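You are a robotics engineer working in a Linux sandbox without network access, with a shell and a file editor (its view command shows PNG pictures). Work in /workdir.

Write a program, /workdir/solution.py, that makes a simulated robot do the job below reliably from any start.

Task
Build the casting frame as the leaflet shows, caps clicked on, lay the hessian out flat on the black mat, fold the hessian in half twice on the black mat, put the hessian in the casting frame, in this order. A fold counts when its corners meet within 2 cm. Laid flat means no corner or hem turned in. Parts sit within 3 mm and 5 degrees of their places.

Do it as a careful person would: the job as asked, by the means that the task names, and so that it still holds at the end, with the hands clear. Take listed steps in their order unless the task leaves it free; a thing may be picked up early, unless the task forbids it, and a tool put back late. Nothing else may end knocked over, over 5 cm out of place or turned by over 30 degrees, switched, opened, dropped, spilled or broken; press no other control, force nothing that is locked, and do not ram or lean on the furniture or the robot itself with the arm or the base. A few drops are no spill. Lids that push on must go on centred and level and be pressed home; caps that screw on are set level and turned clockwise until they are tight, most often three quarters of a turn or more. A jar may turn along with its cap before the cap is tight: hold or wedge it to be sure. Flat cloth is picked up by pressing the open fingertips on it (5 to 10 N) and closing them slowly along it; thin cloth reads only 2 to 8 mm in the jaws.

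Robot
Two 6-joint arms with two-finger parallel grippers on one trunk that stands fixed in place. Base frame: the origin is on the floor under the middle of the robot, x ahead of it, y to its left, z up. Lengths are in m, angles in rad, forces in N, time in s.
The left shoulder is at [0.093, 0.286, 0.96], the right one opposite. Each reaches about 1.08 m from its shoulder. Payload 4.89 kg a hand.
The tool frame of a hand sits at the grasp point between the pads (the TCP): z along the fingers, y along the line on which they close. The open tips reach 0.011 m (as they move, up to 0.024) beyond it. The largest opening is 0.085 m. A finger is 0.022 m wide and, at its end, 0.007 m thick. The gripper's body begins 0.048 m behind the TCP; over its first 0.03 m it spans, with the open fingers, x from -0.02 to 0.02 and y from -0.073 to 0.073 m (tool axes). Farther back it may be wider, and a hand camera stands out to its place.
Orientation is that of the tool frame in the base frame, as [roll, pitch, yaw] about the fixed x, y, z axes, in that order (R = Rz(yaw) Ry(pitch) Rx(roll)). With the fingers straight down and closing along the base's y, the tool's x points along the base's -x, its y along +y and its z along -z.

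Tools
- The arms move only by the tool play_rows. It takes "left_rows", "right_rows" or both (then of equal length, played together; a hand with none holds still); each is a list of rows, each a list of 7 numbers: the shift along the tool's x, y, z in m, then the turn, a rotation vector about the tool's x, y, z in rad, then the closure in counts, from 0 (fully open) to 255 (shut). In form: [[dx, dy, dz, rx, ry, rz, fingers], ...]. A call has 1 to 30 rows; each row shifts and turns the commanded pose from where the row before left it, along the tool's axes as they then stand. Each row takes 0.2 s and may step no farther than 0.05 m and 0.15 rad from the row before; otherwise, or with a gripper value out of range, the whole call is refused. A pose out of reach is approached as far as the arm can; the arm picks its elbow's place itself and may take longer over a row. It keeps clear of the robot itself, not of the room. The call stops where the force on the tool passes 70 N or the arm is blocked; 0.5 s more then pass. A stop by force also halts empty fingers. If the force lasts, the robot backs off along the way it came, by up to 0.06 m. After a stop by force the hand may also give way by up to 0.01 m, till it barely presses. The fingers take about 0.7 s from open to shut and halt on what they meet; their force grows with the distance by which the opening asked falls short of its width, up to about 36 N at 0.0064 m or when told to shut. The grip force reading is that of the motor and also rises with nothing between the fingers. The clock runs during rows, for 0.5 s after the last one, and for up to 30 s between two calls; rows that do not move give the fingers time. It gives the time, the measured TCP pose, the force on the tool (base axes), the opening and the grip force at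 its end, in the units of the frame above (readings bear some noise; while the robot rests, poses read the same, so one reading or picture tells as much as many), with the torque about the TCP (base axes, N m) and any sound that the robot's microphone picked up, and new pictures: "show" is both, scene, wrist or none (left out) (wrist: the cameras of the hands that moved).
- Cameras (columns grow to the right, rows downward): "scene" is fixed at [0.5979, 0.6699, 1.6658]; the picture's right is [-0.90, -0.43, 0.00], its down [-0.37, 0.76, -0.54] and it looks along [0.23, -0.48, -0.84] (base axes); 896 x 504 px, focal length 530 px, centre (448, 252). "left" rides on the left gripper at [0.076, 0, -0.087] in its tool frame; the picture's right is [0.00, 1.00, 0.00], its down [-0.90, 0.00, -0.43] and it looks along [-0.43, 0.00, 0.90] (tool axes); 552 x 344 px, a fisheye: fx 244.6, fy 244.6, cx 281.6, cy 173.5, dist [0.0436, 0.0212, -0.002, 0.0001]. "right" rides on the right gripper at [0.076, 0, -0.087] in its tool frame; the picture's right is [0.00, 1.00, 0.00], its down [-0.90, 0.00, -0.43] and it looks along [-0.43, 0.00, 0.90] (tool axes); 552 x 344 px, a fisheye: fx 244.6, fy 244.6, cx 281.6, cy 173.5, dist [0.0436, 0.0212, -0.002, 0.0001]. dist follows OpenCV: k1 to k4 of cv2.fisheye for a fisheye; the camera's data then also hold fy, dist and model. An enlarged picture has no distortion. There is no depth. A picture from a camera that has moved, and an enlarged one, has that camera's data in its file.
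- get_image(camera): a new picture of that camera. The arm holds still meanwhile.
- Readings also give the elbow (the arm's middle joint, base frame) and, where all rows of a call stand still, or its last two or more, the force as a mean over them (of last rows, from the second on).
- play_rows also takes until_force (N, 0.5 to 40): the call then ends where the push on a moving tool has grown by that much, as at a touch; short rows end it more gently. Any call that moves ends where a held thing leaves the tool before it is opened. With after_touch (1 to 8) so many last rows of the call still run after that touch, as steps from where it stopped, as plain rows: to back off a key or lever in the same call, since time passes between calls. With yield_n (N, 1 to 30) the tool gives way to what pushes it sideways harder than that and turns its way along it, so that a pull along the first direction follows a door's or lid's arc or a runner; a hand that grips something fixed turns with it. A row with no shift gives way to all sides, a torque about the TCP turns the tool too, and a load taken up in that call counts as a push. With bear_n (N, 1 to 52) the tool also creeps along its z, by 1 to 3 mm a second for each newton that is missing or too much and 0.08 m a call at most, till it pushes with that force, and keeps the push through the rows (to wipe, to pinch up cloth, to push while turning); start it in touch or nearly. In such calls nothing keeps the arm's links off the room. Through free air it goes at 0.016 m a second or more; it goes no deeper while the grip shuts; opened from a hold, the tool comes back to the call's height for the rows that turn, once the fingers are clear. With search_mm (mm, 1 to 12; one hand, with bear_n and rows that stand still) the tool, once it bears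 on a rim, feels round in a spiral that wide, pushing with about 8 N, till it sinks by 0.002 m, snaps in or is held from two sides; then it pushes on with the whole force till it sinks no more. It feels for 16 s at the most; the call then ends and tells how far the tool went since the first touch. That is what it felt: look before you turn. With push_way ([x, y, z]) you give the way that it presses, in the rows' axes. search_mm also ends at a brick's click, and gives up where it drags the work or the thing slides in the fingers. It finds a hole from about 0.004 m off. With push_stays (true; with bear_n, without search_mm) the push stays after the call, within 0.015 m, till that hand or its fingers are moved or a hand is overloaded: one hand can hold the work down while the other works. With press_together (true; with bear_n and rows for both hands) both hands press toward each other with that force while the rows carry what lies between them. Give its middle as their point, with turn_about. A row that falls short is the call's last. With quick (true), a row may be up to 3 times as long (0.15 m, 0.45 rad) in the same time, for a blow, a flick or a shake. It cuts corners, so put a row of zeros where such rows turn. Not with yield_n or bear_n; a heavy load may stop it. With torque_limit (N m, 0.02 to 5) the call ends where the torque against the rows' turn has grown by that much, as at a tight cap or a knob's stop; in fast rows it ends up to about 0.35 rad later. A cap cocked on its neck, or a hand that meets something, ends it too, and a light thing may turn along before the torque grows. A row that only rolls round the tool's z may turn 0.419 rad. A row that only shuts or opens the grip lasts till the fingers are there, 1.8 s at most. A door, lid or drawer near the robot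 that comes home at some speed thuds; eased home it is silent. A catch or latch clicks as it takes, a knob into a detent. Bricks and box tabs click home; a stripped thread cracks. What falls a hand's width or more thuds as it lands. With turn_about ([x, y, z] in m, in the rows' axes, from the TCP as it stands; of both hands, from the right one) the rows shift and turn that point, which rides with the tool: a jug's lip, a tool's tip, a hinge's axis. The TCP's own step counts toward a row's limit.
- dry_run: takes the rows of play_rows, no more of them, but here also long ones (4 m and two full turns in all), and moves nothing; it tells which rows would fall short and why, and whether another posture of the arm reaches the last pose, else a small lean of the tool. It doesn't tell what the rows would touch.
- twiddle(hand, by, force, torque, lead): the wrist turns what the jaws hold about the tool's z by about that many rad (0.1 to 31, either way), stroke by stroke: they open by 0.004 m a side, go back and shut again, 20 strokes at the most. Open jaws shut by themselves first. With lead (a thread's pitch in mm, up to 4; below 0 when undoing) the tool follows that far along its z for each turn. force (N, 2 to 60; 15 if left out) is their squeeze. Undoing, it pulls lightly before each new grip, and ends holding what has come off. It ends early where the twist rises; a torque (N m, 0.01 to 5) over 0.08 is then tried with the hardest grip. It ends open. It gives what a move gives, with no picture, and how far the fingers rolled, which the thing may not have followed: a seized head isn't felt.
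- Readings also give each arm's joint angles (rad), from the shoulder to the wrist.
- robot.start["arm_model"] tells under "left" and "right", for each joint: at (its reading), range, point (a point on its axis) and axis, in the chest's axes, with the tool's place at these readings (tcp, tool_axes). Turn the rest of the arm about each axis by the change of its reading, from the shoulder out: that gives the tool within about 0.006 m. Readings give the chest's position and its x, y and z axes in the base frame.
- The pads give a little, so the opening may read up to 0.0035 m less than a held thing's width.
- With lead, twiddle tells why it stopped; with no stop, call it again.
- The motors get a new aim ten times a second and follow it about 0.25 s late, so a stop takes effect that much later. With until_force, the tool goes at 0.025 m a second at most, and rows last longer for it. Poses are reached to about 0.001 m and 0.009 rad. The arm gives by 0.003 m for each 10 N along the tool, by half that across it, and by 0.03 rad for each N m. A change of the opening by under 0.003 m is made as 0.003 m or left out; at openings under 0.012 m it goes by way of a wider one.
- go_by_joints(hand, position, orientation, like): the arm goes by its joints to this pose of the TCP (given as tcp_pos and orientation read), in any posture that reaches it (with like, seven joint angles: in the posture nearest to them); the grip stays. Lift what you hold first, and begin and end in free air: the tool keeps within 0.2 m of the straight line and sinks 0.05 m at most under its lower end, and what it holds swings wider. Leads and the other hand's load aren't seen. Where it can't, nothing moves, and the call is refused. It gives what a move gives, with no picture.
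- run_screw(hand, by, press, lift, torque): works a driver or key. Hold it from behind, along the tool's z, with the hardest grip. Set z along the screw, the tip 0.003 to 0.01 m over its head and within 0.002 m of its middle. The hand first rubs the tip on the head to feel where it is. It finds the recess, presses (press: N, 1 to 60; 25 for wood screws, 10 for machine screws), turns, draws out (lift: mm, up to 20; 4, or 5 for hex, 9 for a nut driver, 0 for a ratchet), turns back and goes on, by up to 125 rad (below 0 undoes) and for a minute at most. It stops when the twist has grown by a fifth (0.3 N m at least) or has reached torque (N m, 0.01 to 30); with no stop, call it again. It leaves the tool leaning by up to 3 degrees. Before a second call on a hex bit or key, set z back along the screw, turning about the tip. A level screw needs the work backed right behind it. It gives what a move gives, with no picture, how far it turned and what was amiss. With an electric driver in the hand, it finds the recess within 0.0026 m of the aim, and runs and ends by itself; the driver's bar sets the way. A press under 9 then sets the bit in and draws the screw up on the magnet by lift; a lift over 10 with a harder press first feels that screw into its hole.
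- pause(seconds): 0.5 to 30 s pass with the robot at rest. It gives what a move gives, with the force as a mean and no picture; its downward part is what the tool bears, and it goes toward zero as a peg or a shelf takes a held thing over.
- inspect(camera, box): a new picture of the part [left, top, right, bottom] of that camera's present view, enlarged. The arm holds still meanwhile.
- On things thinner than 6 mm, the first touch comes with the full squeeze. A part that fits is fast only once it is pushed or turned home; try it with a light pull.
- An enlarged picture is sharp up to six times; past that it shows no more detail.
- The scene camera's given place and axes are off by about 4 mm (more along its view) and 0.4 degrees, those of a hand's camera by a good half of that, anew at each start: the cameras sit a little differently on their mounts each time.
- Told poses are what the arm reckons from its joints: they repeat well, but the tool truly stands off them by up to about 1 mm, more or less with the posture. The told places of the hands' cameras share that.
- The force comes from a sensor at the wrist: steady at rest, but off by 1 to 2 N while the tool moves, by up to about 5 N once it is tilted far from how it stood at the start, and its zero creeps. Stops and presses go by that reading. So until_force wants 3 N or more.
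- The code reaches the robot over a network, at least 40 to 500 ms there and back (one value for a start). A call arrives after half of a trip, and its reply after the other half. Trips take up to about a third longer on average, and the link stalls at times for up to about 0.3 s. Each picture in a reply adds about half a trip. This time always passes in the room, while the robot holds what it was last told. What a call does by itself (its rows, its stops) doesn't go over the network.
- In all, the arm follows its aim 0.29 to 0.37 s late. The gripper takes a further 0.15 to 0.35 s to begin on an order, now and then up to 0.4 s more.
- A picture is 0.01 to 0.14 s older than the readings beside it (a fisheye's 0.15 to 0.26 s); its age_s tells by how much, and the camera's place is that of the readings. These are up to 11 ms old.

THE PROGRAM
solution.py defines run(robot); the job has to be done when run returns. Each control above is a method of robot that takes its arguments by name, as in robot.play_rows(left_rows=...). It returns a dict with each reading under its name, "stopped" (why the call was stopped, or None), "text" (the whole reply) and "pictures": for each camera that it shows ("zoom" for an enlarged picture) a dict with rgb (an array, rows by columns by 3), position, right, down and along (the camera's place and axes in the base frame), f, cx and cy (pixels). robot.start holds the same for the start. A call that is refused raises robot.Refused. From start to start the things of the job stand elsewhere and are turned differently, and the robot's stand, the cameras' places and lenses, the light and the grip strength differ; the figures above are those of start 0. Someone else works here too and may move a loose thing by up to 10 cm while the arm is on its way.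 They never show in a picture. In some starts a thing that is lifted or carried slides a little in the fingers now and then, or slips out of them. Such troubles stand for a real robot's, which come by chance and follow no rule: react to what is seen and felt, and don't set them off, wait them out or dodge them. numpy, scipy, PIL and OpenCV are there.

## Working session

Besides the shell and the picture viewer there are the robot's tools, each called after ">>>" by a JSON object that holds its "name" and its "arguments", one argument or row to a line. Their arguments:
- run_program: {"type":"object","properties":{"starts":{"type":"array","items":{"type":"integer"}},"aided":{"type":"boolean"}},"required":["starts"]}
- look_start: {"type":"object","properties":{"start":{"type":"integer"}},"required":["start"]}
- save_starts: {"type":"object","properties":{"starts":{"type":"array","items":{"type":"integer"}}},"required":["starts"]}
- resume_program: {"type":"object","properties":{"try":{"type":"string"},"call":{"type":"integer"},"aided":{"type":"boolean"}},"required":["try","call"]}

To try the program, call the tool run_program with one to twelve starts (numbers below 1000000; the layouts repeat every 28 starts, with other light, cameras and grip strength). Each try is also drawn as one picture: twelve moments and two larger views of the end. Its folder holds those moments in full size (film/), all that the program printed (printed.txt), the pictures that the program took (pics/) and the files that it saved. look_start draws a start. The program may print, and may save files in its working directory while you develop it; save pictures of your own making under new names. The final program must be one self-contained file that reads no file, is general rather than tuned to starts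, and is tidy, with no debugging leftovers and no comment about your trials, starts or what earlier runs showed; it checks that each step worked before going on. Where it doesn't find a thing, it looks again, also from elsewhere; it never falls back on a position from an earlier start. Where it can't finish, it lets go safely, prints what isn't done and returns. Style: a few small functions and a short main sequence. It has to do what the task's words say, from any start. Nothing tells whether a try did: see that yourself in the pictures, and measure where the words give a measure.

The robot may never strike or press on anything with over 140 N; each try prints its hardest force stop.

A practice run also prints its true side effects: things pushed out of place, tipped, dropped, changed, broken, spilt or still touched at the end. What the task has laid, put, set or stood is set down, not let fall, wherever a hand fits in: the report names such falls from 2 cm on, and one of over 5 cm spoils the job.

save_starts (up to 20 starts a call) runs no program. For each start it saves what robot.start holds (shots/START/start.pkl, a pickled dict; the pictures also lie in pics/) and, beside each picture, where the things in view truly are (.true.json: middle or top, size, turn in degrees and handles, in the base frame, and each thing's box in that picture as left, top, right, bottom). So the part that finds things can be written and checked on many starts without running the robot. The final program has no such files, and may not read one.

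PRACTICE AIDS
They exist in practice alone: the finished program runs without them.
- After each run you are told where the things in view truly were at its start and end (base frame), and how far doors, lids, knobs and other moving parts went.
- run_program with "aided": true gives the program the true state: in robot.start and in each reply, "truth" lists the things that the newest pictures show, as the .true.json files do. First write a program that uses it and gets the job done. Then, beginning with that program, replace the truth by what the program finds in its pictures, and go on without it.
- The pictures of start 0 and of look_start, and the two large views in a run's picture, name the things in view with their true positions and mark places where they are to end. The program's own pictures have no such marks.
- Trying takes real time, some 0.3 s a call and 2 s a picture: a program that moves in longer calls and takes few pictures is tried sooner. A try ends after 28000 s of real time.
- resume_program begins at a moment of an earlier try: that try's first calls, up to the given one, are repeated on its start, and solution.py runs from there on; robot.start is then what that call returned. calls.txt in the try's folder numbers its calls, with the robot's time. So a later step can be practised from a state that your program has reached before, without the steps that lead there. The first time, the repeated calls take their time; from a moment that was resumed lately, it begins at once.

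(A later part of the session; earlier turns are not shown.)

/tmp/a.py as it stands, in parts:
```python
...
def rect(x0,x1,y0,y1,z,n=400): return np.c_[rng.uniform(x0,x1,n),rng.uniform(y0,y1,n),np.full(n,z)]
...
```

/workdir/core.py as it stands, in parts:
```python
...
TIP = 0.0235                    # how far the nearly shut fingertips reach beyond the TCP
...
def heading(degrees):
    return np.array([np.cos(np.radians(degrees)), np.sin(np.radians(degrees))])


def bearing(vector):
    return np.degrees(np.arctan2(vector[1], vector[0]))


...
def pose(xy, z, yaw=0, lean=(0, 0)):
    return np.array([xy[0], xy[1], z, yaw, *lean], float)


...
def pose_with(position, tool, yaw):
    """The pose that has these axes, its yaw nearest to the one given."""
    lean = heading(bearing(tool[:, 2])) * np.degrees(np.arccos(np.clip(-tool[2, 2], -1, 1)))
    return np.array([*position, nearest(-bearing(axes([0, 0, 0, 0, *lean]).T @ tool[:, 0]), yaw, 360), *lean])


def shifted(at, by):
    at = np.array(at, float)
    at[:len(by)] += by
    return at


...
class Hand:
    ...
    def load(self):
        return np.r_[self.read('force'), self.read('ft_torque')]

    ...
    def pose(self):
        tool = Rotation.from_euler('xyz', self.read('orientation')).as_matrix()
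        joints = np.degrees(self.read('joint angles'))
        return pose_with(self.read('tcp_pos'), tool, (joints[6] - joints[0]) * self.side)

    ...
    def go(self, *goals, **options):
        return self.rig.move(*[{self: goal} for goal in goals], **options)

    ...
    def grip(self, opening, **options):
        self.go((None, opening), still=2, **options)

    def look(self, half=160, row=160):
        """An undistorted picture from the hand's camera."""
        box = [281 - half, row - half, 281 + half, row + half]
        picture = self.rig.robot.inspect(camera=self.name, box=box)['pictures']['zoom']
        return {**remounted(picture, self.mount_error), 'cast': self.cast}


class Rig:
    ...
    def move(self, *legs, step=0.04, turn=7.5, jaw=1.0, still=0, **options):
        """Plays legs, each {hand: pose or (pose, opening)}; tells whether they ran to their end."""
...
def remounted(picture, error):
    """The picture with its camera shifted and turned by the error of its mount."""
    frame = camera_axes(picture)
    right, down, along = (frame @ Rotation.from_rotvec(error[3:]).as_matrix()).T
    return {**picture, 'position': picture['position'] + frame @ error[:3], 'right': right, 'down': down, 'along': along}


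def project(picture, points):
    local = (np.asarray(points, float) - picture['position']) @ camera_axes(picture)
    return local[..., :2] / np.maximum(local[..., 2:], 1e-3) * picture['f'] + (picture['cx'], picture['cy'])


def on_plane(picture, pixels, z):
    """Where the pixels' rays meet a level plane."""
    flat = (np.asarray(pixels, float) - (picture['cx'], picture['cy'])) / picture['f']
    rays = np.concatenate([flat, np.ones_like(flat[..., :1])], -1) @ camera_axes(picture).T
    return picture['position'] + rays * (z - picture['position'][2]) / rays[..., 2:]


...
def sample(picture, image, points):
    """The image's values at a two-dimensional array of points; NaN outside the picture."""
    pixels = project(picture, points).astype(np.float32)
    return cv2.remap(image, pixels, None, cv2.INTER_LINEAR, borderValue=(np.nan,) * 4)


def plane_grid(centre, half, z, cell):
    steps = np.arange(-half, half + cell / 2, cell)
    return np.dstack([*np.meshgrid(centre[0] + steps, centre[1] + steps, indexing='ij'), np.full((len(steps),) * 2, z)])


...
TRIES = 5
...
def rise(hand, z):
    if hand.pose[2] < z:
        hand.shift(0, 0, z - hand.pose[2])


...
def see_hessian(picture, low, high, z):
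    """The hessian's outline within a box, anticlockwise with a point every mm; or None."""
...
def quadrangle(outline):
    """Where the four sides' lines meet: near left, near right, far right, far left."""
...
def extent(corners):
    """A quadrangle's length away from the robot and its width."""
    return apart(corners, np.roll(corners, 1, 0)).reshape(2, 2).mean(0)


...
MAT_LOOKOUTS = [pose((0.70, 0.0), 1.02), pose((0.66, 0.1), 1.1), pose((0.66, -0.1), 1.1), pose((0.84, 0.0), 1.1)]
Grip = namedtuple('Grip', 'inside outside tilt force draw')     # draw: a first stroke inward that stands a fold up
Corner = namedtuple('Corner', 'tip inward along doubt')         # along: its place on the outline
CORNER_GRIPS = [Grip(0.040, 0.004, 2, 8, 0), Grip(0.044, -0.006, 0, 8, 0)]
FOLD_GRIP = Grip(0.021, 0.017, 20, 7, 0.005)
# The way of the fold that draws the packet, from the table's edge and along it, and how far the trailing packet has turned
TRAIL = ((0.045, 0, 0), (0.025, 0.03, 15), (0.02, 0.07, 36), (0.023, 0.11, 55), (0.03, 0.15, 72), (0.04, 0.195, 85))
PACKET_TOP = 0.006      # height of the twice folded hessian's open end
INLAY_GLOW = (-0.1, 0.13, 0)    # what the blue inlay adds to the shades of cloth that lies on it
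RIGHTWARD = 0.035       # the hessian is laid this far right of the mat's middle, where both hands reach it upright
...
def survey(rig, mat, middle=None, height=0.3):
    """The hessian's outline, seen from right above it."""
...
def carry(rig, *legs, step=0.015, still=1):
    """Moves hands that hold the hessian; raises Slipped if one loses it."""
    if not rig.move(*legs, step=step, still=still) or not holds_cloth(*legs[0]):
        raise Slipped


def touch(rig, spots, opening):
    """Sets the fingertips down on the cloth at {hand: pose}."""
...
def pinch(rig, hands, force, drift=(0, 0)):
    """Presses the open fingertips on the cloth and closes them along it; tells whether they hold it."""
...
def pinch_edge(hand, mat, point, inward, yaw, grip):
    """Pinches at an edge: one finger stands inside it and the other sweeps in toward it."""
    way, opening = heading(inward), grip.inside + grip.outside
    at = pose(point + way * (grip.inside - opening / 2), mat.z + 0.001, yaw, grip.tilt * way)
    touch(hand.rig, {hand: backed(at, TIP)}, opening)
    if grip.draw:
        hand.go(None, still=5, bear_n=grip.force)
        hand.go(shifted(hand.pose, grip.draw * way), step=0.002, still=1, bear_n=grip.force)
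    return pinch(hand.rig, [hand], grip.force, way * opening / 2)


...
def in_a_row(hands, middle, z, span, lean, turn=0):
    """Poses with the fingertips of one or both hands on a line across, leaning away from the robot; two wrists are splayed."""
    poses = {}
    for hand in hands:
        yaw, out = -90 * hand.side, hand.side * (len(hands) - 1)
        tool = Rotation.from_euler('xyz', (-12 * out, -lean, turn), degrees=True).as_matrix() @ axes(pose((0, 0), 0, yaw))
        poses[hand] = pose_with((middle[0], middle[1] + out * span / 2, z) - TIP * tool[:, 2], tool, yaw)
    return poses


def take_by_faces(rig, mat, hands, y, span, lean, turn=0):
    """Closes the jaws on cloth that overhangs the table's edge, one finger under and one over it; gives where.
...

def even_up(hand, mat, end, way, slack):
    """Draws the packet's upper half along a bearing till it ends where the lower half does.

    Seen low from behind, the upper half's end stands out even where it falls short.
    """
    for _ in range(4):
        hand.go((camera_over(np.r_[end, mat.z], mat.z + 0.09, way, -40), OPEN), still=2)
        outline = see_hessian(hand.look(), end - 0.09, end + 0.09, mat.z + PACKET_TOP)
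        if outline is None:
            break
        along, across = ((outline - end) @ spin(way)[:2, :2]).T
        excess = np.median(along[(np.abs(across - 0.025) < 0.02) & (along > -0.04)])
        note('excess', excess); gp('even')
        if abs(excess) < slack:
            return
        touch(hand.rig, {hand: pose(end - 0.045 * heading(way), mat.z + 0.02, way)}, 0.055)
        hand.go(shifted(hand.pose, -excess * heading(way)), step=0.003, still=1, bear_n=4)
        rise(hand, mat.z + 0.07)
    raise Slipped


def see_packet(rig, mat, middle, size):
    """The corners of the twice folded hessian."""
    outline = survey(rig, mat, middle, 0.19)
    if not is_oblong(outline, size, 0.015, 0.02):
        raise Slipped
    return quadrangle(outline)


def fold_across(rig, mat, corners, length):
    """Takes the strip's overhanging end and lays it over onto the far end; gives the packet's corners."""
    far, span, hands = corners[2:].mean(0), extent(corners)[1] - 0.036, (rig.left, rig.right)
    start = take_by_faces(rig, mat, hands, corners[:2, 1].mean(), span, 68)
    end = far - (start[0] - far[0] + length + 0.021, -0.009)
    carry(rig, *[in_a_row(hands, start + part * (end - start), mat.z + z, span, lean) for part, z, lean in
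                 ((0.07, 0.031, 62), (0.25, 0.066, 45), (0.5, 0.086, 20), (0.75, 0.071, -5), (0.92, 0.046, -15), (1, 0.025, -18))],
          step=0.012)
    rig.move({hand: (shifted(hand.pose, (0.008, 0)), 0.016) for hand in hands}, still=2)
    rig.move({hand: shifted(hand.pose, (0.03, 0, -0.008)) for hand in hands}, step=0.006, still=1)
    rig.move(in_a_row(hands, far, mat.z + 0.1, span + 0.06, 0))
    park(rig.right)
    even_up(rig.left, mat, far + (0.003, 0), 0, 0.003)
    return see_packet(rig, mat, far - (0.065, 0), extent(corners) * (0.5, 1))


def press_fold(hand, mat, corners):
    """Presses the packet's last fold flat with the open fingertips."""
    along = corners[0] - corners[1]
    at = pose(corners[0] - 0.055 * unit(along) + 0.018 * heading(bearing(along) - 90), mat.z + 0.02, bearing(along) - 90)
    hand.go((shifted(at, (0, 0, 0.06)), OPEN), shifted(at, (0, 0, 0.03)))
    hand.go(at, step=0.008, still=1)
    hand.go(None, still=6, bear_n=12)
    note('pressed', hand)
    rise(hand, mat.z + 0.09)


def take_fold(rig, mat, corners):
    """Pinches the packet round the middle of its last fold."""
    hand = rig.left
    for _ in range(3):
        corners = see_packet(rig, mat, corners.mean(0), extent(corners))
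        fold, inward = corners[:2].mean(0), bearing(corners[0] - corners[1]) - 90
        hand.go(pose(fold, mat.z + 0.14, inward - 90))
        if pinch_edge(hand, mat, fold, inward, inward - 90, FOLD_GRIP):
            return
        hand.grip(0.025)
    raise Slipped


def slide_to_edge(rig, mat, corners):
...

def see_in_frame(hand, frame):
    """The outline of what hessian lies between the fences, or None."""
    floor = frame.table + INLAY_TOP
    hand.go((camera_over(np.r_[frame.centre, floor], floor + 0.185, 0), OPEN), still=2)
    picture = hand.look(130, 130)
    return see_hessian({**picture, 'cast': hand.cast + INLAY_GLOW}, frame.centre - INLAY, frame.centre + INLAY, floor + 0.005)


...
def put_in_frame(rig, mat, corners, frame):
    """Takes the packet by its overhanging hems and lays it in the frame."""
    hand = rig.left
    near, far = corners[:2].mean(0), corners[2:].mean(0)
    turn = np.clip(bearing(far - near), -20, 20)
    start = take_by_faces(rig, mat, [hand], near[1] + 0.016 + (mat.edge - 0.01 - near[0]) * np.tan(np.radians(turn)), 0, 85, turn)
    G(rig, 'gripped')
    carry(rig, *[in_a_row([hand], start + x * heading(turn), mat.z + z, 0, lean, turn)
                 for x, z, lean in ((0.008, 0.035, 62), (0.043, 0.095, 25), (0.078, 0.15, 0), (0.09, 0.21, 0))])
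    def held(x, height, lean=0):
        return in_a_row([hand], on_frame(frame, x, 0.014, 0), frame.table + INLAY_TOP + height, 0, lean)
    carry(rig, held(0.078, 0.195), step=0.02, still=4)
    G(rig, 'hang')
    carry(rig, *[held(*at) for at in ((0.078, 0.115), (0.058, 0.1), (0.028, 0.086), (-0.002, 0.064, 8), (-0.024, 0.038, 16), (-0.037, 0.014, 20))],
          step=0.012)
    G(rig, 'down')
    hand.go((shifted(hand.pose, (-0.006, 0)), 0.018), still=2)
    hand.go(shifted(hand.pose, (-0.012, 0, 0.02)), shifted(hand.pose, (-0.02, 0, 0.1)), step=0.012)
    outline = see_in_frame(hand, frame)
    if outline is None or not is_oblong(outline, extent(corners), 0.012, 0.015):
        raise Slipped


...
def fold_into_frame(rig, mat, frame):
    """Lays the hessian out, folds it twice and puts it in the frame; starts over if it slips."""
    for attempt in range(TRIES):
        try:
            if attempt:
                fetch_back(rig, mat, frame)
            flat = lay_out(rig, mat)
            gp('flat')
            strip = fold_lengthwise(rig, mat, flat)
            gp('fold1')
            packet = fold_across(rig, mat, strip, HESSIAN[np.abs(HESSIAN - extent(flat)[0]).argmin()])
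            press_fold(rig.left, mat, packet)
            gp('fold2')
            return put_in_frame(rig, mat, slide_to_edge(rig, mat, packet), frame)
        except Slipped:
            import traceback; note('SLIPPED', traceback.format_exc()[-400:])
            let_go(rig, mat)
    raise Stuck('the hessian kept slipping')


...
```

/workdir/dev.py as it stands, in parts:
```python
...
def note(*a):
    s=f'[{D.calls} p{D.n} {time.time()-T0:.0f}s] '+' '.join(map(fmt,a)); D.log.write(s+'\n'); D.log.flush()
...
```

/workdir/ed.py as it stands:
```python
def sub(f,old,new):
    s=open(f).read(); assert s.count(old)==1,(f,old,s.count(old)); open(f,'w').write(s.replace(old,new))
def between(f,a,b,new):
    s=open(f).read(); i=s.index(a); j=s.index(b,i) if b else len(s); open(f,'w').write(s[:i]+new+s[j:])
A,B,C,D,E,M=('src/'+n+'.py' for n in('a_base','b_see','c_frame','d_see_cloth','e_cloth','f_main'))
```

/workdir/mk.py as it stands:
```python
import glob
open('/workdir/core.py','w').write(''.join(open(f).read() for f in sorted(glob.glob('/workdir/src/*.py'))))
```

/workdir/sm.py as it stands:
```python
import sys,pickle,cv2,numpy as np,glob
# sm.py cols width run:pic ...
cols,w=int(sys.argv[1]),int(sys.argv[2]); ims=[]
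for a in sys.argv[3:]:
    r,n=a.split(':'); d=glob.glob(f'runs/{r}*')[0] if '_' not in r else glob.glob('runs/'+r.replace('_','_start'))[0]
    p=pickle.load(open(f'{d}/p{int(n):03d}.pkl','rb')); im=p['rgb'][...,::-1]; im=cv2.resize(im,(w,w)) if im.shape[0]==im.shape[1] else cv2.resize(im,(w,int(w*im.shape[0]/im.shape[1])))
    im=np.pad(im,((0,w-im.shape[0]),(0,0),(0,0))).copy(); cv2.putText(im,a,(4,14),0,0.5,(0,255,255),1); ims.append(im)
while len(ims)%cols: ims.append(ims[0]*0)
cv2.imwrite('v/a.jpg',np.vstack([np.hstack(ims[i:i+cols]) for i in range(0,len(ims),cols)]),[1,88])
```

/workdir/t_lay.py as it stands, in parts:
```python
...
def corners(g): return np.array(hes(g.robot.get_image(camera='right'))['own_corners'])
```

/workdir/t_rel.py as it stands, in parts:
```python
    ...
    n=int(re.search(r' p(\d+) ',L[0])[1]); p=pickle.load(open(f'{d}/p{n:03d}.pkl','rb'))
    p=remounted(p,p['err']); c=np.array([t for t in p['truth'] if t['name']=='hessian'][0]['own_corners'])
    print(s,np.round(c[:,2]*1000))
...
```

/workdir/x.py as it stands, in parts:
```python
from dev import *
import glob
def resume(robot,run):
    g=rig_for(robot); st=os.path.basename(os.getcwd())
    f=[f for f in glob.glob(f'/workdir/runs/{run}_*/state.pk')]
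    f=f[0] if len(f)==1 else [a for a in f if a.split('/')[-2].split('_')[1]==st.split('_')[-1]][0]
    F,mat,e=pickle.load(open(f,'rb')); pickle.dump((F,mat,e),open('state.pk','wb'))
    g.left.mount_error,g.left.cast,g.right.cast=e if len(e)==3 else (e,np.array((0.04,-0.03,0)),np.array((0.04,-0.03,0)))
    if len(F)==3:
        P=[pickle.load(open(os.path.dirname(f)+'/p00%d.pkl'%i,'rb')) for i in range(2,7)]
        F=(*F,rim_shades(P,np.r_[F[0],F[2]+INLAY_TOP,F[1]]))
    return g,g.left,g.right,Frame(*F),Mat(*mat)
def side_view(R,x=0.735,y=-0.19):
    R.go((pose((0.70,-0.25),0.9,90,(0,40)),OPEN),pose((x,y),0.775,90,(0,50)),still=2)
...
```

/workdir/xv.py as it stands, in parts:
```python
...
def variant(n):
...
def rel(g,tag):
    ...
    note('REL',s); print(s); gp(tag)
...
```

View /workdir/v/a.jpg

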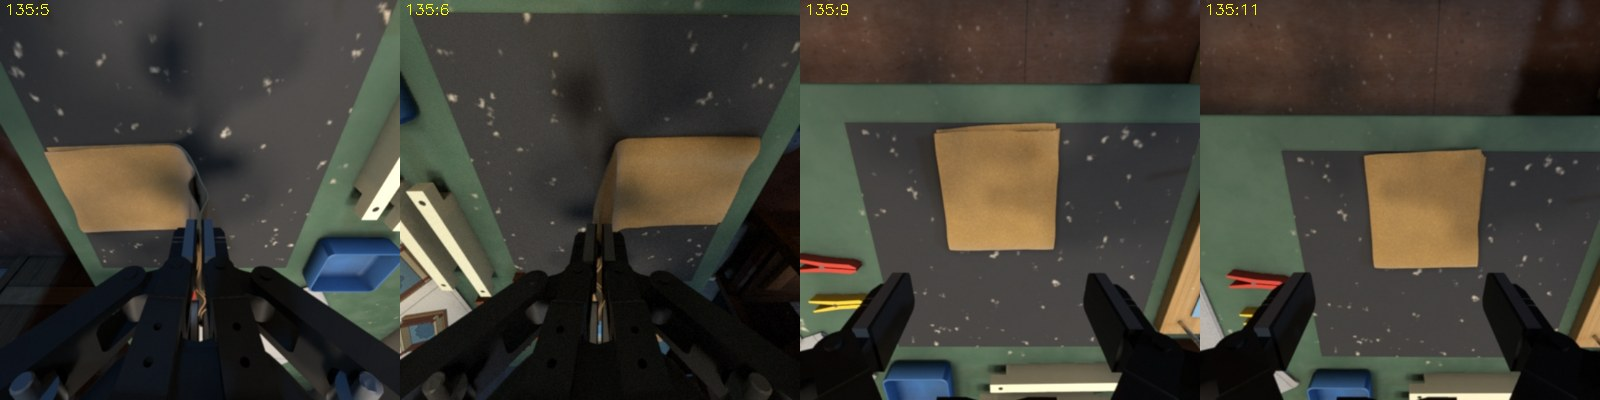

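```bash
cd /workdir && cat > e_tmp.py <<'E'
from ed import *
sub(E,"pose_with((middle[0], middle[1] + out * span / 2, z) - TIP * tool[:, 2], tool, yaw)","pose_with(np.r_[middle[:2] + out * span / 2 * heading(turn + 90), z] - TIP * tool[:, 2], tool, yaw)")
E
python3 e_tmp.py; python3 mk.py; echo 0 > counter.txt; cat > solution.py <<'E'
import sys; sys.path.insert(0,'/workdir')
from xv import *
def run(robot):
    g,L,R,F,mat=resume(robot,'115'); v=variant(9); print('variant',v)
    rig=g; corners=quadrangle(survey(g,mat,np.array((mat.edge+0.11,mat.y)),0.26)); note('strip',corners); gp('strip')
    far, span, hands = corners[2:].mean(0), extent(corners)[1] - 0.036, (L,R)
    start = take_by_faces(rig, mat, hands, corners[:2, 1].mean(), span, 68)
    depth=start[0]-far[0]+0.276; note('depth',depth); G(g,'held')
    end,turn=np.array((mat.near+0.016,start[1])),0
    def held(x,z,lean=0): return in_a_row(hands,end+x*heading(turn),mat.z+z,span,lean,turn)
    carry(rig,*[held(*a) for a in ((-0.045,0.04,60),(-0.015,0.15,25),(0.0,0.25,0),(-0.02,0.29,0))],step=0.02,still=5); G(g,'hang')
    carry(rig,*[held(*a) for a in ((-0.02,0.27),(0.04,0.243),(0.112,0.2),(0.155,0.15),(0.16,0.12))],step=0.012); G(g,'half')
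    lower=quadrangle(see_hessian(L.look(172,172),end-(0.06,0.11),end+(0.07,0.11),mat.z+0.002))[:2]; note('lower',lower)
    turn=bearing(lower[0]-lower[1])-90; end=lower.mean(0)+0.018*heading(turn)
    carry(rig,*[held(*a) for a in ((0.105,0.105,15),(0.065,0.08,35),(0.033,0.045,50),(depth,0.018,55))],step=0.012); rel(g,'down')
    rig.move({hand: (None, 0.014) for hand in hands}, still=2)
    rig.move(held(depth-0.035,0.016,55),held(depth-0.06,0.09,40),step=0.008); rel(g,'open')
    o=survey(g,mat,end+(0.05,0),0.19); q=quadrangle(o); note(q)
    tip=o[np.argmin(o@(1,1))]; note('tip',tip)
    touch(g,{L:pose(tip+(0.001,0.009),mat.z+TIP,-90)},0); note('t',L)
    L.go(None,still=3,bear_n=5); note('t',L)
    L.go(shifted(L.pose,np.array((-1,-0.9))*(tip[0]-mat.edge-0.006)),step=0.003,still=1,bear_n=5); note('d',L)
    rise(L,mat.z+0.05); rel(g,'drawn')
    o=survey(g,mat,end+(0.03,-0.03),0.19); q=quadrangle(o); note(q)
E
```

```text
(no output)
```

>>> {"name": "resume_program", "arguments": {
  "try": "115_start116",
  "call": 87,
  "aided": true
}}

```text
start 116: the program ran to its end; ended at 251 s after 31 calls; force stops 0; side effects: none; picture: runs/136_start116/film.png
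truly, at the start (base frame, m): long fence middle [0.937, 0.266, 0.759], turned -89.0 degrees; short fence middle [0.994, 0.053, 0.758], turned -89.0 degrees; long fence middle [1.011, 0.34, 0.758], turned -80.0 degrees; short fence middle [1.046, 0.035, 0.758], turned -92.0 degrees; pin cap middle [0.717, 0.454, 0.749], turned 26.0 degrees; pin cap middle [0.734, 0.499, 0.749], turned -10.0 degrees; pin cap middle [0.688, 0.491, 0.749], turned -3.0 degrees; pin cap middle [0.872, 0.452, 0.749], turned 25.0 degrees; hessian middle [0.782, -0.016, 0.759], its own corners [[0.764, 0.093, 0.743], [0.796, -0.004, 0.743], [0.867, -0.114, 0.743], [0.679, -0.031, 0.743]], 35% lying open; black mat top [0.785, -0.015, 0.742], turned -90.0 degrees; casting frame top [0.77, 0.305, 0.761], turned -90.0 degrees; red peg middle [0.79, -0.26, 0.748], turned -95.0 degrees
truly, at the end (base frame, m): long fence middle [0.937, 0.266, 0.759], turned -89.0 degrees; short fence middle [0.994, 0.053, 0.758], turned -89.0 degrees; long fence middle [1.011, 0.34, 0.758], turned -80.0 degrees; short fence middle [1.046, 0.035, 0.758], turned -92.0 degrees; pin cap middle [0.717, 0.454, 0.749], turned 26.0 degrees; pin cap middle [0.734, 0.499, 0.749], turned -10.0 degrees; pin cap middle [0.688, 0.491, 0.749], turned -3.0 degrees; pin cap middle [0.872, 0.452, 0.749], turned 25.0 degrees; hessian middle [0.702, -0.039, 0.746], its own corners [[0.637, 0.022, 0.743], [0.631, 0.017, 0.743], [0.641, 0.019, 0.746], [0.64, 0.018, 0.749]], 28% lying open; black mat top [0.785, -0.015, 0.742], turned -90.0 degrees; casting frame top [0.77, 0.305, 0.761], turned -90.0 degrees; red peg middle [0.79, -0.26, 0.748], turned -95.0 degrees; yellow peg middle [0.85, -0.26, 0.748], turned -86.0 degrees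; blue tin middle [1.03, -0.17, 0.757], turned -90.0 degrees; grey t-shirt middle [0.894, -0.53, 0.742], its own corners (two of the hem, then the upper outer ends) [[0.634, -0.712, 0.742], [0.634, -0.348, 0.743], [1.021, -0.255, 0.743], [1.021, -0.805, 0.743]], the middle of its top edge [1.118, -0.53, 0.742], 100% lying open
variant 0
down [-6,-4] [12,0][16,0] max28 w2.3
open [-6,-4] [7,-2][8,0] max12 w14.4
drawn [-6,-4] [6,-2][7,0] max11 w0.0
```

```bash
cd /workdir; d=$(ls -d runs/* | tail -1); grep -v 'REL\|oblong\|survey\|faces' $d/log.txt | cut -c1-200 | tail -12; python3 sm.py 2 600 136:8 136:11
```

```text
[9 p3 40s] GAPS hang 01:5 23:4 c [[628, 20, 766], [629, 15, 766], [618, 26, 1041], [619, 25, 1045]] 0.0600 1.0470
[11 p4 57s] GAPS half 01:7 23:3 c [[637, 22, 744], [631, 17, 744], [799, 26, 872], [800, 26, 875]] 0.3300 0.8780
[12 p5 59s] lower [[ 0.6293  0.0222] [ 0.6263 -0.1036]]
[14 p6 76s] GAPS down 01:7 02:25 03:26 12:28 13:28 23:5 c [[637, 22, 743], [631, 17, 744], [650, 20, 765], [646, 19, 768]] 0.2800 0.7700
[17 p7 85s] GAPS open 01:7 02:6 03:8 12:11 13:11 23:3 c [[637, 22, 743], [631, 17, 743], [642, 19, 746], [641, 18, 749]] 0.2800 0.7570
[22 p8 91s] [[ 0.6279  0.0211] [ 0.6327 -0.1126] [ 0.7769 -0.1071] [ 0.7731  0.0257]]
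[22 p8 91s] tip [ 0.6345 -0.1056]
[24 p8 97s] t L[ 0.6357 -0.0971  0.7695][-90.1  -0.2   0.1] F[0.2, 0.5, 2.7] T[-0.03, 0.08, 0.0] w=0.0
[25 p8 101s] t L[ 0.6357 -0.0972  0.7691][-90.1  -0.2   0.1] F[0.0, 0.5, 4.6] T[0.01, 0.08, 0.01] w=0.0
[26 p8 108s] d L[ 0.5965 -0.1322  0.7641][-90.    0.1   0. ] F[3.1, 1.0, 5.6] T[0.1, 0.05, 0.0] w=0.0
[28 p9 110s] GAPS drawn 01:7 02:5 03:7 12:10 13:10 23:3 c [[637, 22, 743], [631, 17, 743], [641, 19, 746], [640, 18, 749]] 0.2800 0.7570
[31 p10 114s] [[ 0.6286  0.0203] [ 0.631  -0.1116] [ 0.7748 -0.1089] [ 0.7748  0.0268]]Traceback (most recent call last):
  File "/workdir/sm.py", line 6, in <module>
    p=pickle.load(open(f'{d}/p{int(n):03d}.pkl','rb')); im=p['rgb'][...,::-1]; im=cv2.resize(im,(w,w)) if im.shape[0]==im.shape[1] else cv2.resize(im,(w,int(w*im.shape[0]/im.shape[1])))
                  ~~~~^^^^^^^^^^^^^^^^^^^^^^^^^^^^^^^
FileNotFoundError: [Errno 2] No such file or directory: 'runs/136_start116/p011.pkl'
```

View /workdir/v/a.jpg

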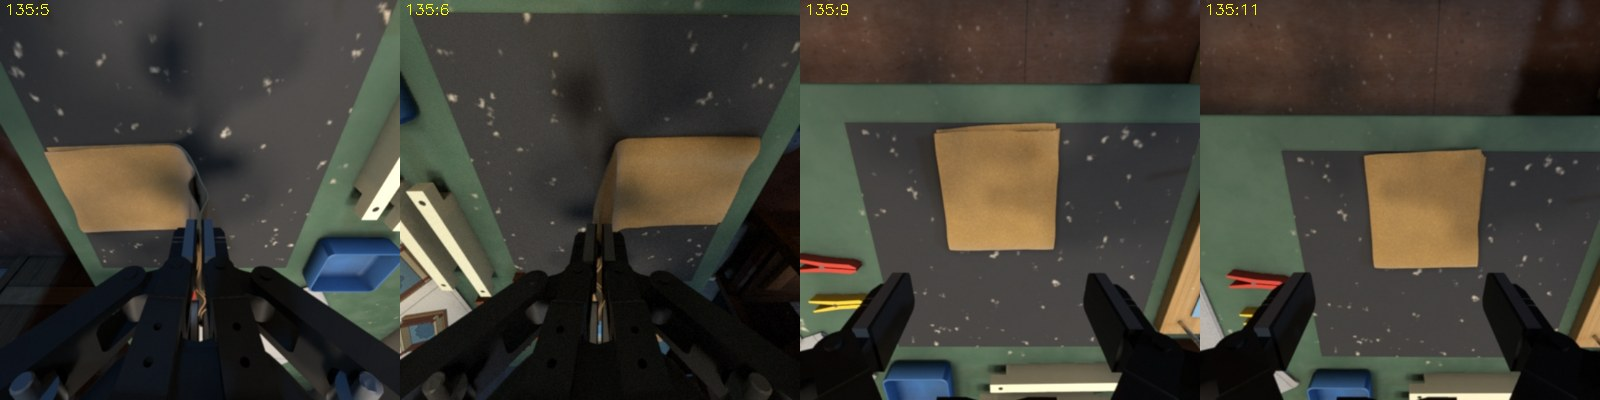

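```bash
cd /workdir && cat > rect.py <<'E'
import sys,glob,pickle,cv2,numpy as np
sys.path.insert(0,'/workdir'); from core import *
# rect.py cols x y half z run:pic ...
cols,x,y,h,z=int(sys.argv[1]),*map(float,sys.argv[2:6]); ims=[]
for a in sys.argv[6:]:
    r,n=a.split(':'); d=glob.glob(f'runs/{r}*')[0] if '_' not in r else glob.glob('runs/'+r.replace('_','_start'))[0]
    p=pickle.load(open(f'{d}/p{int(n):03d}.pkl','rb')); p=remounted(p,p['err']); cell=h/(800//cols if cols>2 else 250)
    g=plane_grid((x,y),h,z,cell); im=np.nan_to_num(sample(p,p['rgb'].astype(np.float32),g)); im=np.uint8(np.clip(im*190/np.percentile(im[...,0],90),0,255))[...,::-1].copy()
    t=[t for t in p['truth'] or [] if t['name']=='hessian']
    for i,col in ((1,(255,0,0)),(0,(255,255,0)),(3,(0,255,0)),(2,(0,0,255))) if t else ():
        q=on_plane(p,project(p,t[0]['own_corners'][i]),z); ij=((q-g[0,0])/cell)[:2]; cv2.circle(im,(int(ij[1]),int(ij[0])),2,col,-1)
    cv2.putText(im,a,(4,14),0,0.5,(0,255,255),1); ims.append(im)
while len(ims)%cols: ims.append(ims[0]*0)
cv2.imwrite('v/a.jpg',np.vstack([np.hstack(ims[i:i+cols]) for i in range(0,len(ims),cols)]),[1,90])
E
python3 rect.py 2 0.68 -0.045 0.085 0.746 136:8 136:10; grep -h -A1 '] press ' runs/126_start13[3579]/log.txt | cut -c1-190 | head -4; grep -h 'skew' runs/126_start13[3579]/log.txt | cut -c1-100 | head
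```

```text
[374 p36 526s] press L[0.6654 0.0635 0.7673][-89.8   0.4   0. ] F[-0.4, 0.4, 5.2] T[0.04, 0.1, -0.01] w=0.0 R[ 0.6738 -0.1573  0.7675][89.9  0.   0.1] F[-1.5, -0.5, 4.4] T[0.0, -0.08, 0.02] 
[375 p36 531s] drawn L[0.6539 0.0656 0.7676][-89.7   0.7  -0.1] F[2.7, -0.8, 5.4] T[0.07, 0.02, 0.0] w=0.0 R[ 0.6534 -0.1599  0.7673][89.8  0.6  0.1] F[3.9, 0.5, 5.4] T[0.03, -0.11, 0.01] w=
--
[383 p37 545s] press L[0.6562 0.0644 0.7675][-90.2  -0.2   0.1] F[-0.3, -0.3, 4.8] T[0.11, 0.07, -0.01] w=0.0 R[ 0.8964 -0.1499  0.7674][89.9 -0.   0.2] F[-2.1, -0.6, 5.8] T[0.0, -0.06, 0.03
[381 p37 538s] skew 0.0153 0.0158
[390 p38 557s] skew 0.0018 -0.0007
[389 p37 510s] skew 0.0173 0.0153
[398 p38 526s] skew -0.0019 -0.0046
[378 p35 522s] skew 0.0200 0.0188
[387 p36 541s] skew 0.0008 -0.0024
[395 p42 533s] skew 0.0175 0.0147
[404 p43 551s] skew 0.0003 -0.0031
```

View /workdir/v/a.jpg

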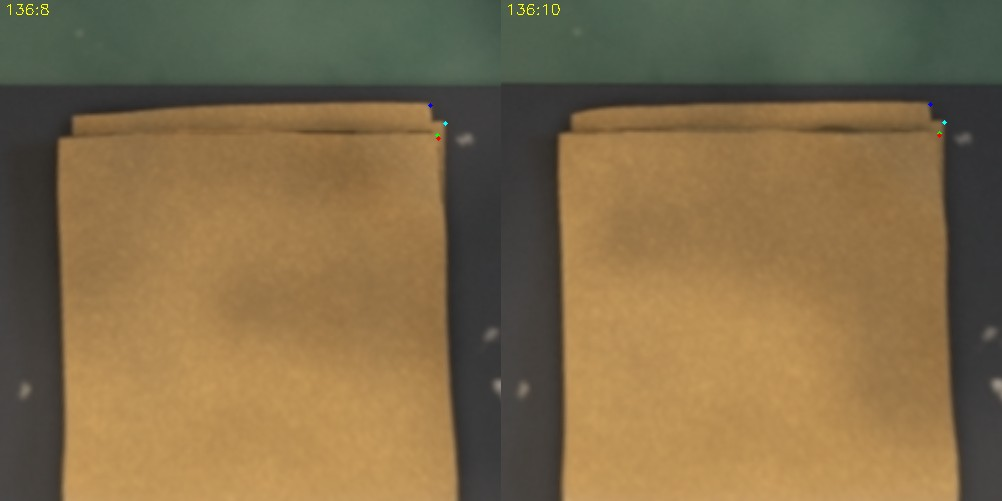

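```bash
cd /workdir && grep -n inspect runs/136_start116/calls.txt | tail -3; echo 0 > counter.txt; cat > solution.py <<'E'
import sys; sys.path.insert(0,'/workdir')
from xv import *
def run(robot):
    g,L,R,F,mat=resume(robot,'115'); v=variant(9); print('variant',v)
    q=quadrangle(survey(g,mat,np.array((0.7,-0.04)),0.19)); print(np.round(q[:2]*1000).tolist())
    for force,step in ((3,0.02),(8,0.02),(3,0.004)):
        yaw=bearing(q[0]-q[1])-90
        touch(g,{L:pose(q[:2].mean(0)-0.002*heading(yaw)-0.012*heading(yaw+90),mat.z+TIP,yaw)},0.07); note('t',L)
        L.go(None,still=3,bear_n=force); note('t',L)
        L.go(shifted(L.pose,(-0.02,0)),step=step,still=2,bear_n=force); note('d',L)
        rise(L,mat.z+0.05)
        q=quadrangle(survey(g,mat,np.array((0.7,-0.04)),0.19)); print(np.round(q[:2]*1000).tolist()); rel(g,f'drawn {force} {step}')
E
```

```text
99:99 213.6 s inspect
109:109 233.7 s inspect
118:118 251.3 s inspect
```

>>> {"name": "resume_program", "arguments": {
  "try": "136_start116",
  "call": 109,
  "aided": true
}}

```text
start 116: the program ran to its end; ended at 271 s after 29 calls; force stops 0; side effects: none; picture: runs/137_start116/film.png
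truly, at the start (base frame, m): long fence middle [0.937, 0.266, 0.759], turned -89.0 degrees; short fence middle [0.994, 0.053, 0.758], turned -89.0 degrees; long fence middle [1.011, 0.34, 0.758], turned -80.0 degrees; short fence middle [1.046, 0.035, 0.758], turned -92.0 degrees; pin cap middle [0.717, 0.454, 0.749], turned 26.0 degrees; pin cap middle [0.734, 0.499, 0.749], turned -10.0 degrees; pin cap middle [0.688, 0.491, 0.749], turned -3.0 degrees; pin cap middle [0.872, 0.452, 0.749], turned 25.0 degrees; hessian middle [0.782, -0.016, 0.759], its own corners [[0.764, 0.093, 0.743], [0.796, -0.004, 0.743], [0.867, -0.114, 0.743], [0.679, -0.031, 0.743]], 35% lying open; black mat top [0.785, -0.015, 0.742], turned -90.0 degrees; casting frame top [0.77, 0.305, 0.761], turned -90.0 degrees; red peg middle [0.79, -0.26, 0.748], turned -95.0 degrees
truly, at the end (base frame, m): long fence middle [0.937, 0.266, 0.759], turned -89.0 degrees; short fence middle [0.994, 0.053, 0.758], turned -89.0 degrees; long fence middle [1.011, 0.34, 0.758], turned -80.0 degrees; short fence middle [1.046, 0.035, 0.758], turned -92.0 degrees; pin cap middle [0.717, 0.454, 0.749], turned 26.0 degrees; pin cap middle [0.734, 0.499, 0.749], turned -10.0 degrees; pin cap middle [0.688, 0.491, 0.749], turned -3.0 degrees; pin cap middle [0.872, 0.452, 0.749], turned 25.0 degrees; hessian middle [0.691, -0.041, 0.746], its own corners [[0.637, 0.024, 0.743], [0.625, 0.02, 0.743], [0.634, 0.022, 0.746], [0.633, 0.021, 0.749]], 28% lying open; black mat top [0.785, -0.015, 0.742], turned -90.0 degrees; casting frame top [0.77, 0.305, 0.761], turned -90.0 degrees; red peg middle [0.79, -0.26, 0.748], turned -95.0 degrees; yellow peg middle [0.85, -0.26, 0.748], turned -86.0 degrees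; blue tin middle [1.03, -0.17, 0.757], turned -90.0 degrees; grey t-shirt middle [0.894, -0.53, 0.742], its own corners (two of the hem, then the upper outer ends) [[0.634, -0.712, 0.742], [0.634, -0.348, 0.743], [1.021, -0.255, 0.743], [1.021, -0.805, 0.743]], the middle of its top edge [1.118, -0.53, 0.742], 100% lying open
variant 0
[[628.0, 21.0], [633.0, -112.0]]
[[628.0, 20.0], [633.0, -109.0]]
drawn 3 0.02 [-6,-4] [7,-2][8,0] max12 w84.2
[[622.0, 24.0], [616.0, -107.0]]
drawn 8 0.02 [-12,-4] [4,0][5,0] max13 w85.0
[[622.0, 24.0], [617.0, -107.0]]
drawn 3 0.004 [-12,-4] [2,-1][3,0] max13 w85.0
```

```bash
cd /workdir; d=$(ls -d runs/* | tail -1); grep -v 'REL\|oblong\|survey\|faces' $d/log.txt | cut -c1-200 | tail -12
```

```text
[5 p1 95s] t L[ 0.6287 -0.0576  0.7604][ 1.7  0.  -0.2] F[0.5, 0.4, 1.6] T[-0.07, 0.1, -0.03] w=0.0698
[6 p1 99s] d L[ 0.609  -0.0579  0.7586][ 2.2  0.  -0.2] F[0.6, -0.2, 0.6] T[0.03, 0.07, -0.01] w=0.0698
[11 p3 103s] GAPS drawn 3 0.02 01:7 02:6 03:8 12:11 13:11 23:3 c [[637, 22, 743], [631, 17, 743], [642, 19, 746], [641, 18, 749]] 0.2800 0.7560
[13 p3 108s] t L[ 0.6291 -0.0578  0.7637][ 2.   0.4 -0.3] F[1.0, -3.0, 5.3] T[-0.15, 0.04, -0.03] w=0.0612
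[14 p3 111s] t L[ 0.6291 -0.0571  0.7616][ 2.   0.3 -0.2] F[0.0, -1.7, 6.9] T[-0.22, -0.03, -0.04] w=0.0686
[15 p3 116s]    * {'stopped': 'stopped in row 4 (left hand): the held thing left the tool; the commanded pose is now the measured one'}
[15 p3 116s] d L[ 0.6097 -0.0564  0.7592][ 2.2  0.5 -0.1] F[0.9, -0.2, 2.5] T[-0.05, 0.04, 0.01] w=0.0679
[20 p5 122s] GAPS drawn 8 0.02 01:13 02:3 03:7 12:11 13:11 23:3 c [[637, 24, 743], [625, 19, 743], [636, 22, 746], [635, 21, 749]] 0.2800 0.7590
[22 p5 127s] t L[ 0.6169 -0.0534  0.7612][-2.8 -0.2 -0.1] F[-0.3, 1.0, 2.7] T[-0.08, 0.03, -0.03] w=0.0698
[23 p5 130s] t L[ 0.6168 -0.0535  0.7611][-2.8 -0.2 -0.1] F[-0.1, 0.9, 3.2] T[-0.1, 0.02, -0.02] w=0.0698
[24 p5 135s] d L[ 0.597  -0.0536  0.7582][-2.8 -0.2  0.1] F[0.7, -0.2, 0.9] T[0.02, 0.1, -0.01] w=0.0698
[29 p7 138s] GAPS drawn 3 0.004 01:12 02:4 03:7 12:9 13:10 23:3 c [[637, 24, 743], [625, 20, 743], [634, 22, 746], [633, 21, 749]] 0.2800 0.7580
```

```bash
cd /workdir && cp -r src src_137 && cat > e_tmp.py <<'E'
from ed import *
between(E,'def even_up','def see_packet','')
between(E,'def fold_across','def see_in_frame','''def fold_across(rig, mat, corners, length):
    """Hangs the strip up by its overhanging end, lays half of it down and brings the held end back onto the free one.

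    The packet lies a little askew, so that the tip of its near right corner is off the mat. Gives its corners.
    """
    def held(*way):
        return [in_a_row(hands, end + x * heading(turn), mat.z + z, span, lean, turn * min(1, skewed)) for x, z, lean, skewed in way]
    span, hands = extent(corners)[1] - 0.036, (rig.left, rig.right)
    start = take_by_faces(rig, mat, hands, corners[:2, 1].mean(), span, 68)
    depth = start[0] - corners[2:, 0].mean() + length
    note('depth', depth); G(rig, 'held')
    end, turn = np.array((mat.near + 0.008, start[1])), ASKEW
    carry(rig, *held((-0.04, 0.04, 60, 0), (-0.01, 0.15, 25, 0.3)), step=0.02)
    for _ in range(3):
        carry(rig, *held((0, 0.25, 0, 1), (-0.02, 0.29, 0, 1)), step=0.02, still=5)
        carry(rig, *held((-0.02, 0.27, 0, 1), (0.04, 0.243, 0, 1), (0.112, 0.2, 0, 1), (0.155, 0.15, 0, 1), (0.16, 0.12, 0, 1)), step=0.012)
        outline = see_hessian(rig.left.look(172, 172), end - (0.07, 0.12), end + (0.07, 0.12), mat.z + 0.002)
        if outline is None:
            raise Slipped
        lower = np.array([outline[np.argmax(outline @ heading(turn + way))] for way in (135, -135)])
        error = mat.near - OFF_MAT - lower[1, 0]
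        note('lower', lower, error); gp('half')
        if abs(error) < 0.005:
            break
        end[0] += error
    turn = bearing(lower[0] - lower[1]) - 90
    end = lower.mean(0) + (depth + 0.008) * heading(turn)
    carry(rig, *held((0.1, 0.105, 15, 1), (0.058, 0.08, 35, 1), (0.023, 0.045, 50, 1), (0, 0.018, 55, 1)), step=0.012)
    rig.move(dict.fromkeys(hands, (None, 0.014)), still=2)
    rig.move(*held((-0.035, 0.016, 55, 1), (-0.06, 0.09, 40, 1)), step=0.008)
    return see_packet(rig, mat, end + 0.05 * heading(turn), extent(corners) * (0.5, 1))


def draw_along(hand, mat, start, goal, opening):
    """Presses the fingertips on the packet where it lies on the bare table, which lets all its layers slide as one."""
    touch(hand.rig, {hand: pose(start, mat.z + TIP, start[2])}, opening)
    hand.go(None, still=3, bear_n=6)
    note('pressing', hand)
    hand.go(pose(goal, hand.pose[2], goal[2]), step=0.004, turn=2, still=1, bear_n=6)
    note('drawn', hand)
    rise(hand, mat.z + 0.06)


def slide_to_edge(rig, mat, corners):
    """Draws the packet toward the robot till its open end overhangs the table's edge; gives its corners."""
    for _ in range(TRIES):
        left, right = corners[:2]
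        if max(left[0], right[0]) > mat.near - 0.015:
            spot = np.array((min(right[0] + 0.007, mat.near - 0.007), right[1] + 0.013))
            way = mat.edge + 0.005 - spot[0]
            draw_along(rig.left, mat, (*spot, -90), (*spot + (way, 0.7 * way - 1.4 * (left[0] - right[0])), -90), 0)
        else:
            spot, way = np.array((mat.near - 0.013, corners[:2, 1].mean())), mat.edge - OVERHANG - corners[:2, 0].mean()
            if way > -0.004:
                return corners
            turn = np.clip(bearing(left - right) - 90, -10, 10)
            draw_along(rig.left, mat, (*spot, turn / 2), (*spot + (max(way, -0.02), 0), -turn / 2), 0.07)
        corners = see_packet(rig, mat, corners.mean(0), extent(corners))
        gp('drawn')
    raise Slipped


''')
sub(E,'''FOLD_GRIP = Grip(0.021, 0.017, 20, 7, 0.005)
# The way of the fold that draws the packet, from the table's edge and along it, and how far the trailing packet has turned
TRAIL = ((0.045, 0, 0), (0.025, 0.03, 15), (0.02, 0.07, 36), (0.023, 0.11, 55), (0.03, 0.15, 72), (0.04, 0.195, 85))
PACKET_TOP = 0.006      # height of the twice folded hessian's open end
''','''ASKEW = -12             # the heading of the twice folded hessian
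OFF_MAT = 0.015         # how far the tip of its corner lies beyond the mat's side
OVERHANG = 0.021        # how far it is drawn over the table's edge to be taken
''')
sub(E,"Grip = namedtuple('Grip', 'inside outside tilt force draw')     # draw: a first stroke inward that stands a fold up","Grip = namedtuple('Grip', 'inside outside tilt')")
sub(E,"[Grip(0.040, 0.004, 2, 8, 0), Grip(0.044, -0.006, 0, 8, 0)]","[Grip(0.040, 0.004, 2), Grip(0.044, -0.006, 0)]")
sub(E,'''    if grip.draw:
        hand.go(None, still=5, bear_n=grip.force)
        hand.go(shifted(hand.pose, grip.draw * way), step=0.002, still=1, bear_n=grip.force)
    return pinch(hand.rig, [hand], grip.force, way * opening / 2)''','''    return pinch(hand.rig, [hand], 8, way * opening / 2)''')
sub(E,'''(0.078, 0.115), (0.058, 0.1), (0.028, 0.086), (-0.002, 0.064, 8), (-0.024, 0.038, 16), (-0.037, 0.014, 20))''','''(0.078, 0.128), (0.056, 0.113), (0.024, 0.096), (-0.01, 0.07, 8), (-0.034, 0.04, 16), (-0.047, 0.014, 20))''')
sub(E,"held(0.078, 0.195)","held(0.078, 0.205)")
sub(E,"(0.09, 0.21, 0))","(0.09, 0.22, 0))")
sub(M,'''            press_fold(rig.left, mat, packet)
''','')
E
python3 e_tmp.py; python3 mk.py; cat > solution.py <<'E'
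import sys; sys.path.insert(0,'/workdir')
from xv import *
def run(robot):
    g,L,R,F,mat=resume(robot,'115')
    corners=quadrangle(survey(g,mat,np.array((mat.edge+0.11,mat.y)),0.26))
    try:
        p=fold_across(g,mat,corners,0.276); gp('fold2')
        put_in_frame(g,mat,slide_to_edge(g,mat,p),F); gp('frame')
    except Slipped:
        import traceback; note('SLIPPED', traceback.format_exc()[-400:])
E
```

```text
(no output)
```

>>> {"name": "resume_program", "arguments": {
  "try": "115_start116",
  "call": 87,
  "aided": true
}}

```text
start 116: the program ran to its end; ended at 251 s after 27 calls; force stops 0; side effects: none; picture: runs/138_start116/film.png
truly, at the start (base frame, m): long fence middle [0.937, 0.266, 0.759], turned -89.0 degrees; short fence middle [0.994, 0.053, 0.758], turned -89.0 degrees; long fence middle [1.011, 0.34, 0.758], turned -80.0 degrees; short fence middle [1.046, 0.035, 0.758], turned -92.0 degrees; pin cap middle [0.717, 0.454, 0.749], turned 26.0 degrees; pin cap middle [0.734, 0.499, 0.749], turned -10.0 degrees; pin cap middle [0.688, 0.491, 0.749], turned -3.0 degrees; pin cap middle [0.872, 0.452, 0.749], turned 25.0 degrees; hessian middle [0.782, -0.016, 0.759], its own corners [[0.764, 0.093, 0.743], [0.796, -0.004, 0.743], [0.867, -0.114, 0.743], [0.679, -0.031, 0.743]], 35% lying open; black mat top [0.785, -0.015, 0.742], turned -90.0 degrees; casting frame top [0.77, 0.305, 0.761], turned -90.0 degrees; red peg middle [0.79, -0.26, 0.748], turned -95.0 degrees
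truly, at the end (base frame, m): long fence middle [0.937, 0.266, 0.759], turned -89.0 degrees; short fence middle [0.994, 0.053, 0.758], turned -89.0 degrees; long fence middle [1.011, 0.34, 0.758], turned -80.0 degrees; short fence middle [1.046, 0.035, 0.758], turned -92.0 degrees; pin cap middle [0.717, 0.454, 0.749], turned 26.0 degrees; pin cap middle [0.734, 0.499, 0.749], turned -10.0 degrees; pin cap middle [0.688, 0.491, 0.749], turned -3.0 degrees; pin cap middle [0.872, 0.452, 0.749], turned 25.0 degrees; hessian middle [0.667, -0.063, 0.747], its own corners [[0.635, 0.019, 0.744], [0.63, 0.016, 0.744], [0.578, -0.026, 0.738], [0.579, -0.027, 0.741]], 31% lying open; black mat top [0.785, -0.015, 0.742], turned -90.0 degrees; casting frame top [0.77, 0.305, 0.761], turned -90.0 degrees; red peg middle [0.79, -0.26, 0.748], turned -95.0 degrees; yellow peg middle [0.85, -0.26, 0.748], turned -86.0 degrees; blue tin middle [1.03, -0.17, 0.757], turned -90.0 degrees; grey t-shirt middle [0.894, -0.53, 0.742], its own corners (two of the hem, then the upper outer ends) [[0.634, -0.712, 0.742], [0.634, -0.348, 0.743], [1.021, -0.255, 0.743], [1.021, -0.805, 0.743]], the middle of its top edge [1.118, -0.53, 0.742], 100% lying open
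```

```bash
cd /workdir; d=$(ls -d runs/* | tail -1); grep -v 'REL\|survey' $d/log.txt | cut -c1-190
```

```text
[6 p1 16s] faces L[0.5594 0.0173 0.7524][-98.1  66.9 -15.5] F[-1.0, 1.8, 0.9] T[-0.01, 0.04, -0.2] w=0.0023 R[ 0.5592 -0.0852  0.7517][98.1 66.9 15. ] F[-0.8, -0.9, -1.0] T[-0.02, 0.0, 0.08]
[6 p1 16s] depth 0.0106
[7 p2 17s] GAPS held 01:3 23:5 c [[845, 23, 744], [846, 20, 743], [572, 26, 746], [567, 26, 749]] 0.5100 0.7570
[11 p3 50s] lower [[ 0.6298  0.0161] [ 0.605  -0.1062]] 0.0035
[11 p3 50s] GAPS half 01:6 23:3 c [[636, 19, 744], [630, 16, 744], [800, -7, 872], [801, -7, 875]] 0.3300 0.8770
[19 p4 81s] oblong [[ 0.626   0.0205] [ 0.6064 -0.1143] [ 0.7514 -0.1325] [ 0.7726 -0.0024]] [0.1473 0.134 ] 0.9995 0.0057 0.0083
[19 p4 81s] GAPS fold2 01:6 02:10 03:11 12:3 13:6 23:5 c [[636, 19, 743], [630, 16, 744], [627, 14, 744], [628, 13, 749]] 0.2700 0.7590
[22 p4 89s] pressing L[ 0.6141 -0.1017  0.7685][-89.8  -0.1  -0.1] F[-0.7, 1.2, 7.0] T[-0.01, 0.04, 0.01] w=0.0
[23 p4 98s] drawn L[ 0.5949 -0.1417  0.7664][-90.2   0.2   0.1] F[1.7, 2.2, 7.2] T[0.0, 0.09, -0.01] w=0.0
[27 p5 104s] oblong [[ 0.589  -0.0068] [ 0.5853 -0.1526] [ 0.7415 -0.1327] [ 0.7402  0.0211]] [0.1556 0.1499] 0.9865 0.0165 0.0158
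[27 p5 104s] SLIPPED Traceback (most recent call last):  File "solution.py", line 8, in run    put_in_frame(g,mat,slide_to_edge(g,mat,p),F); gp('frame')                       ~~~~~~~~~~~~~^^
```

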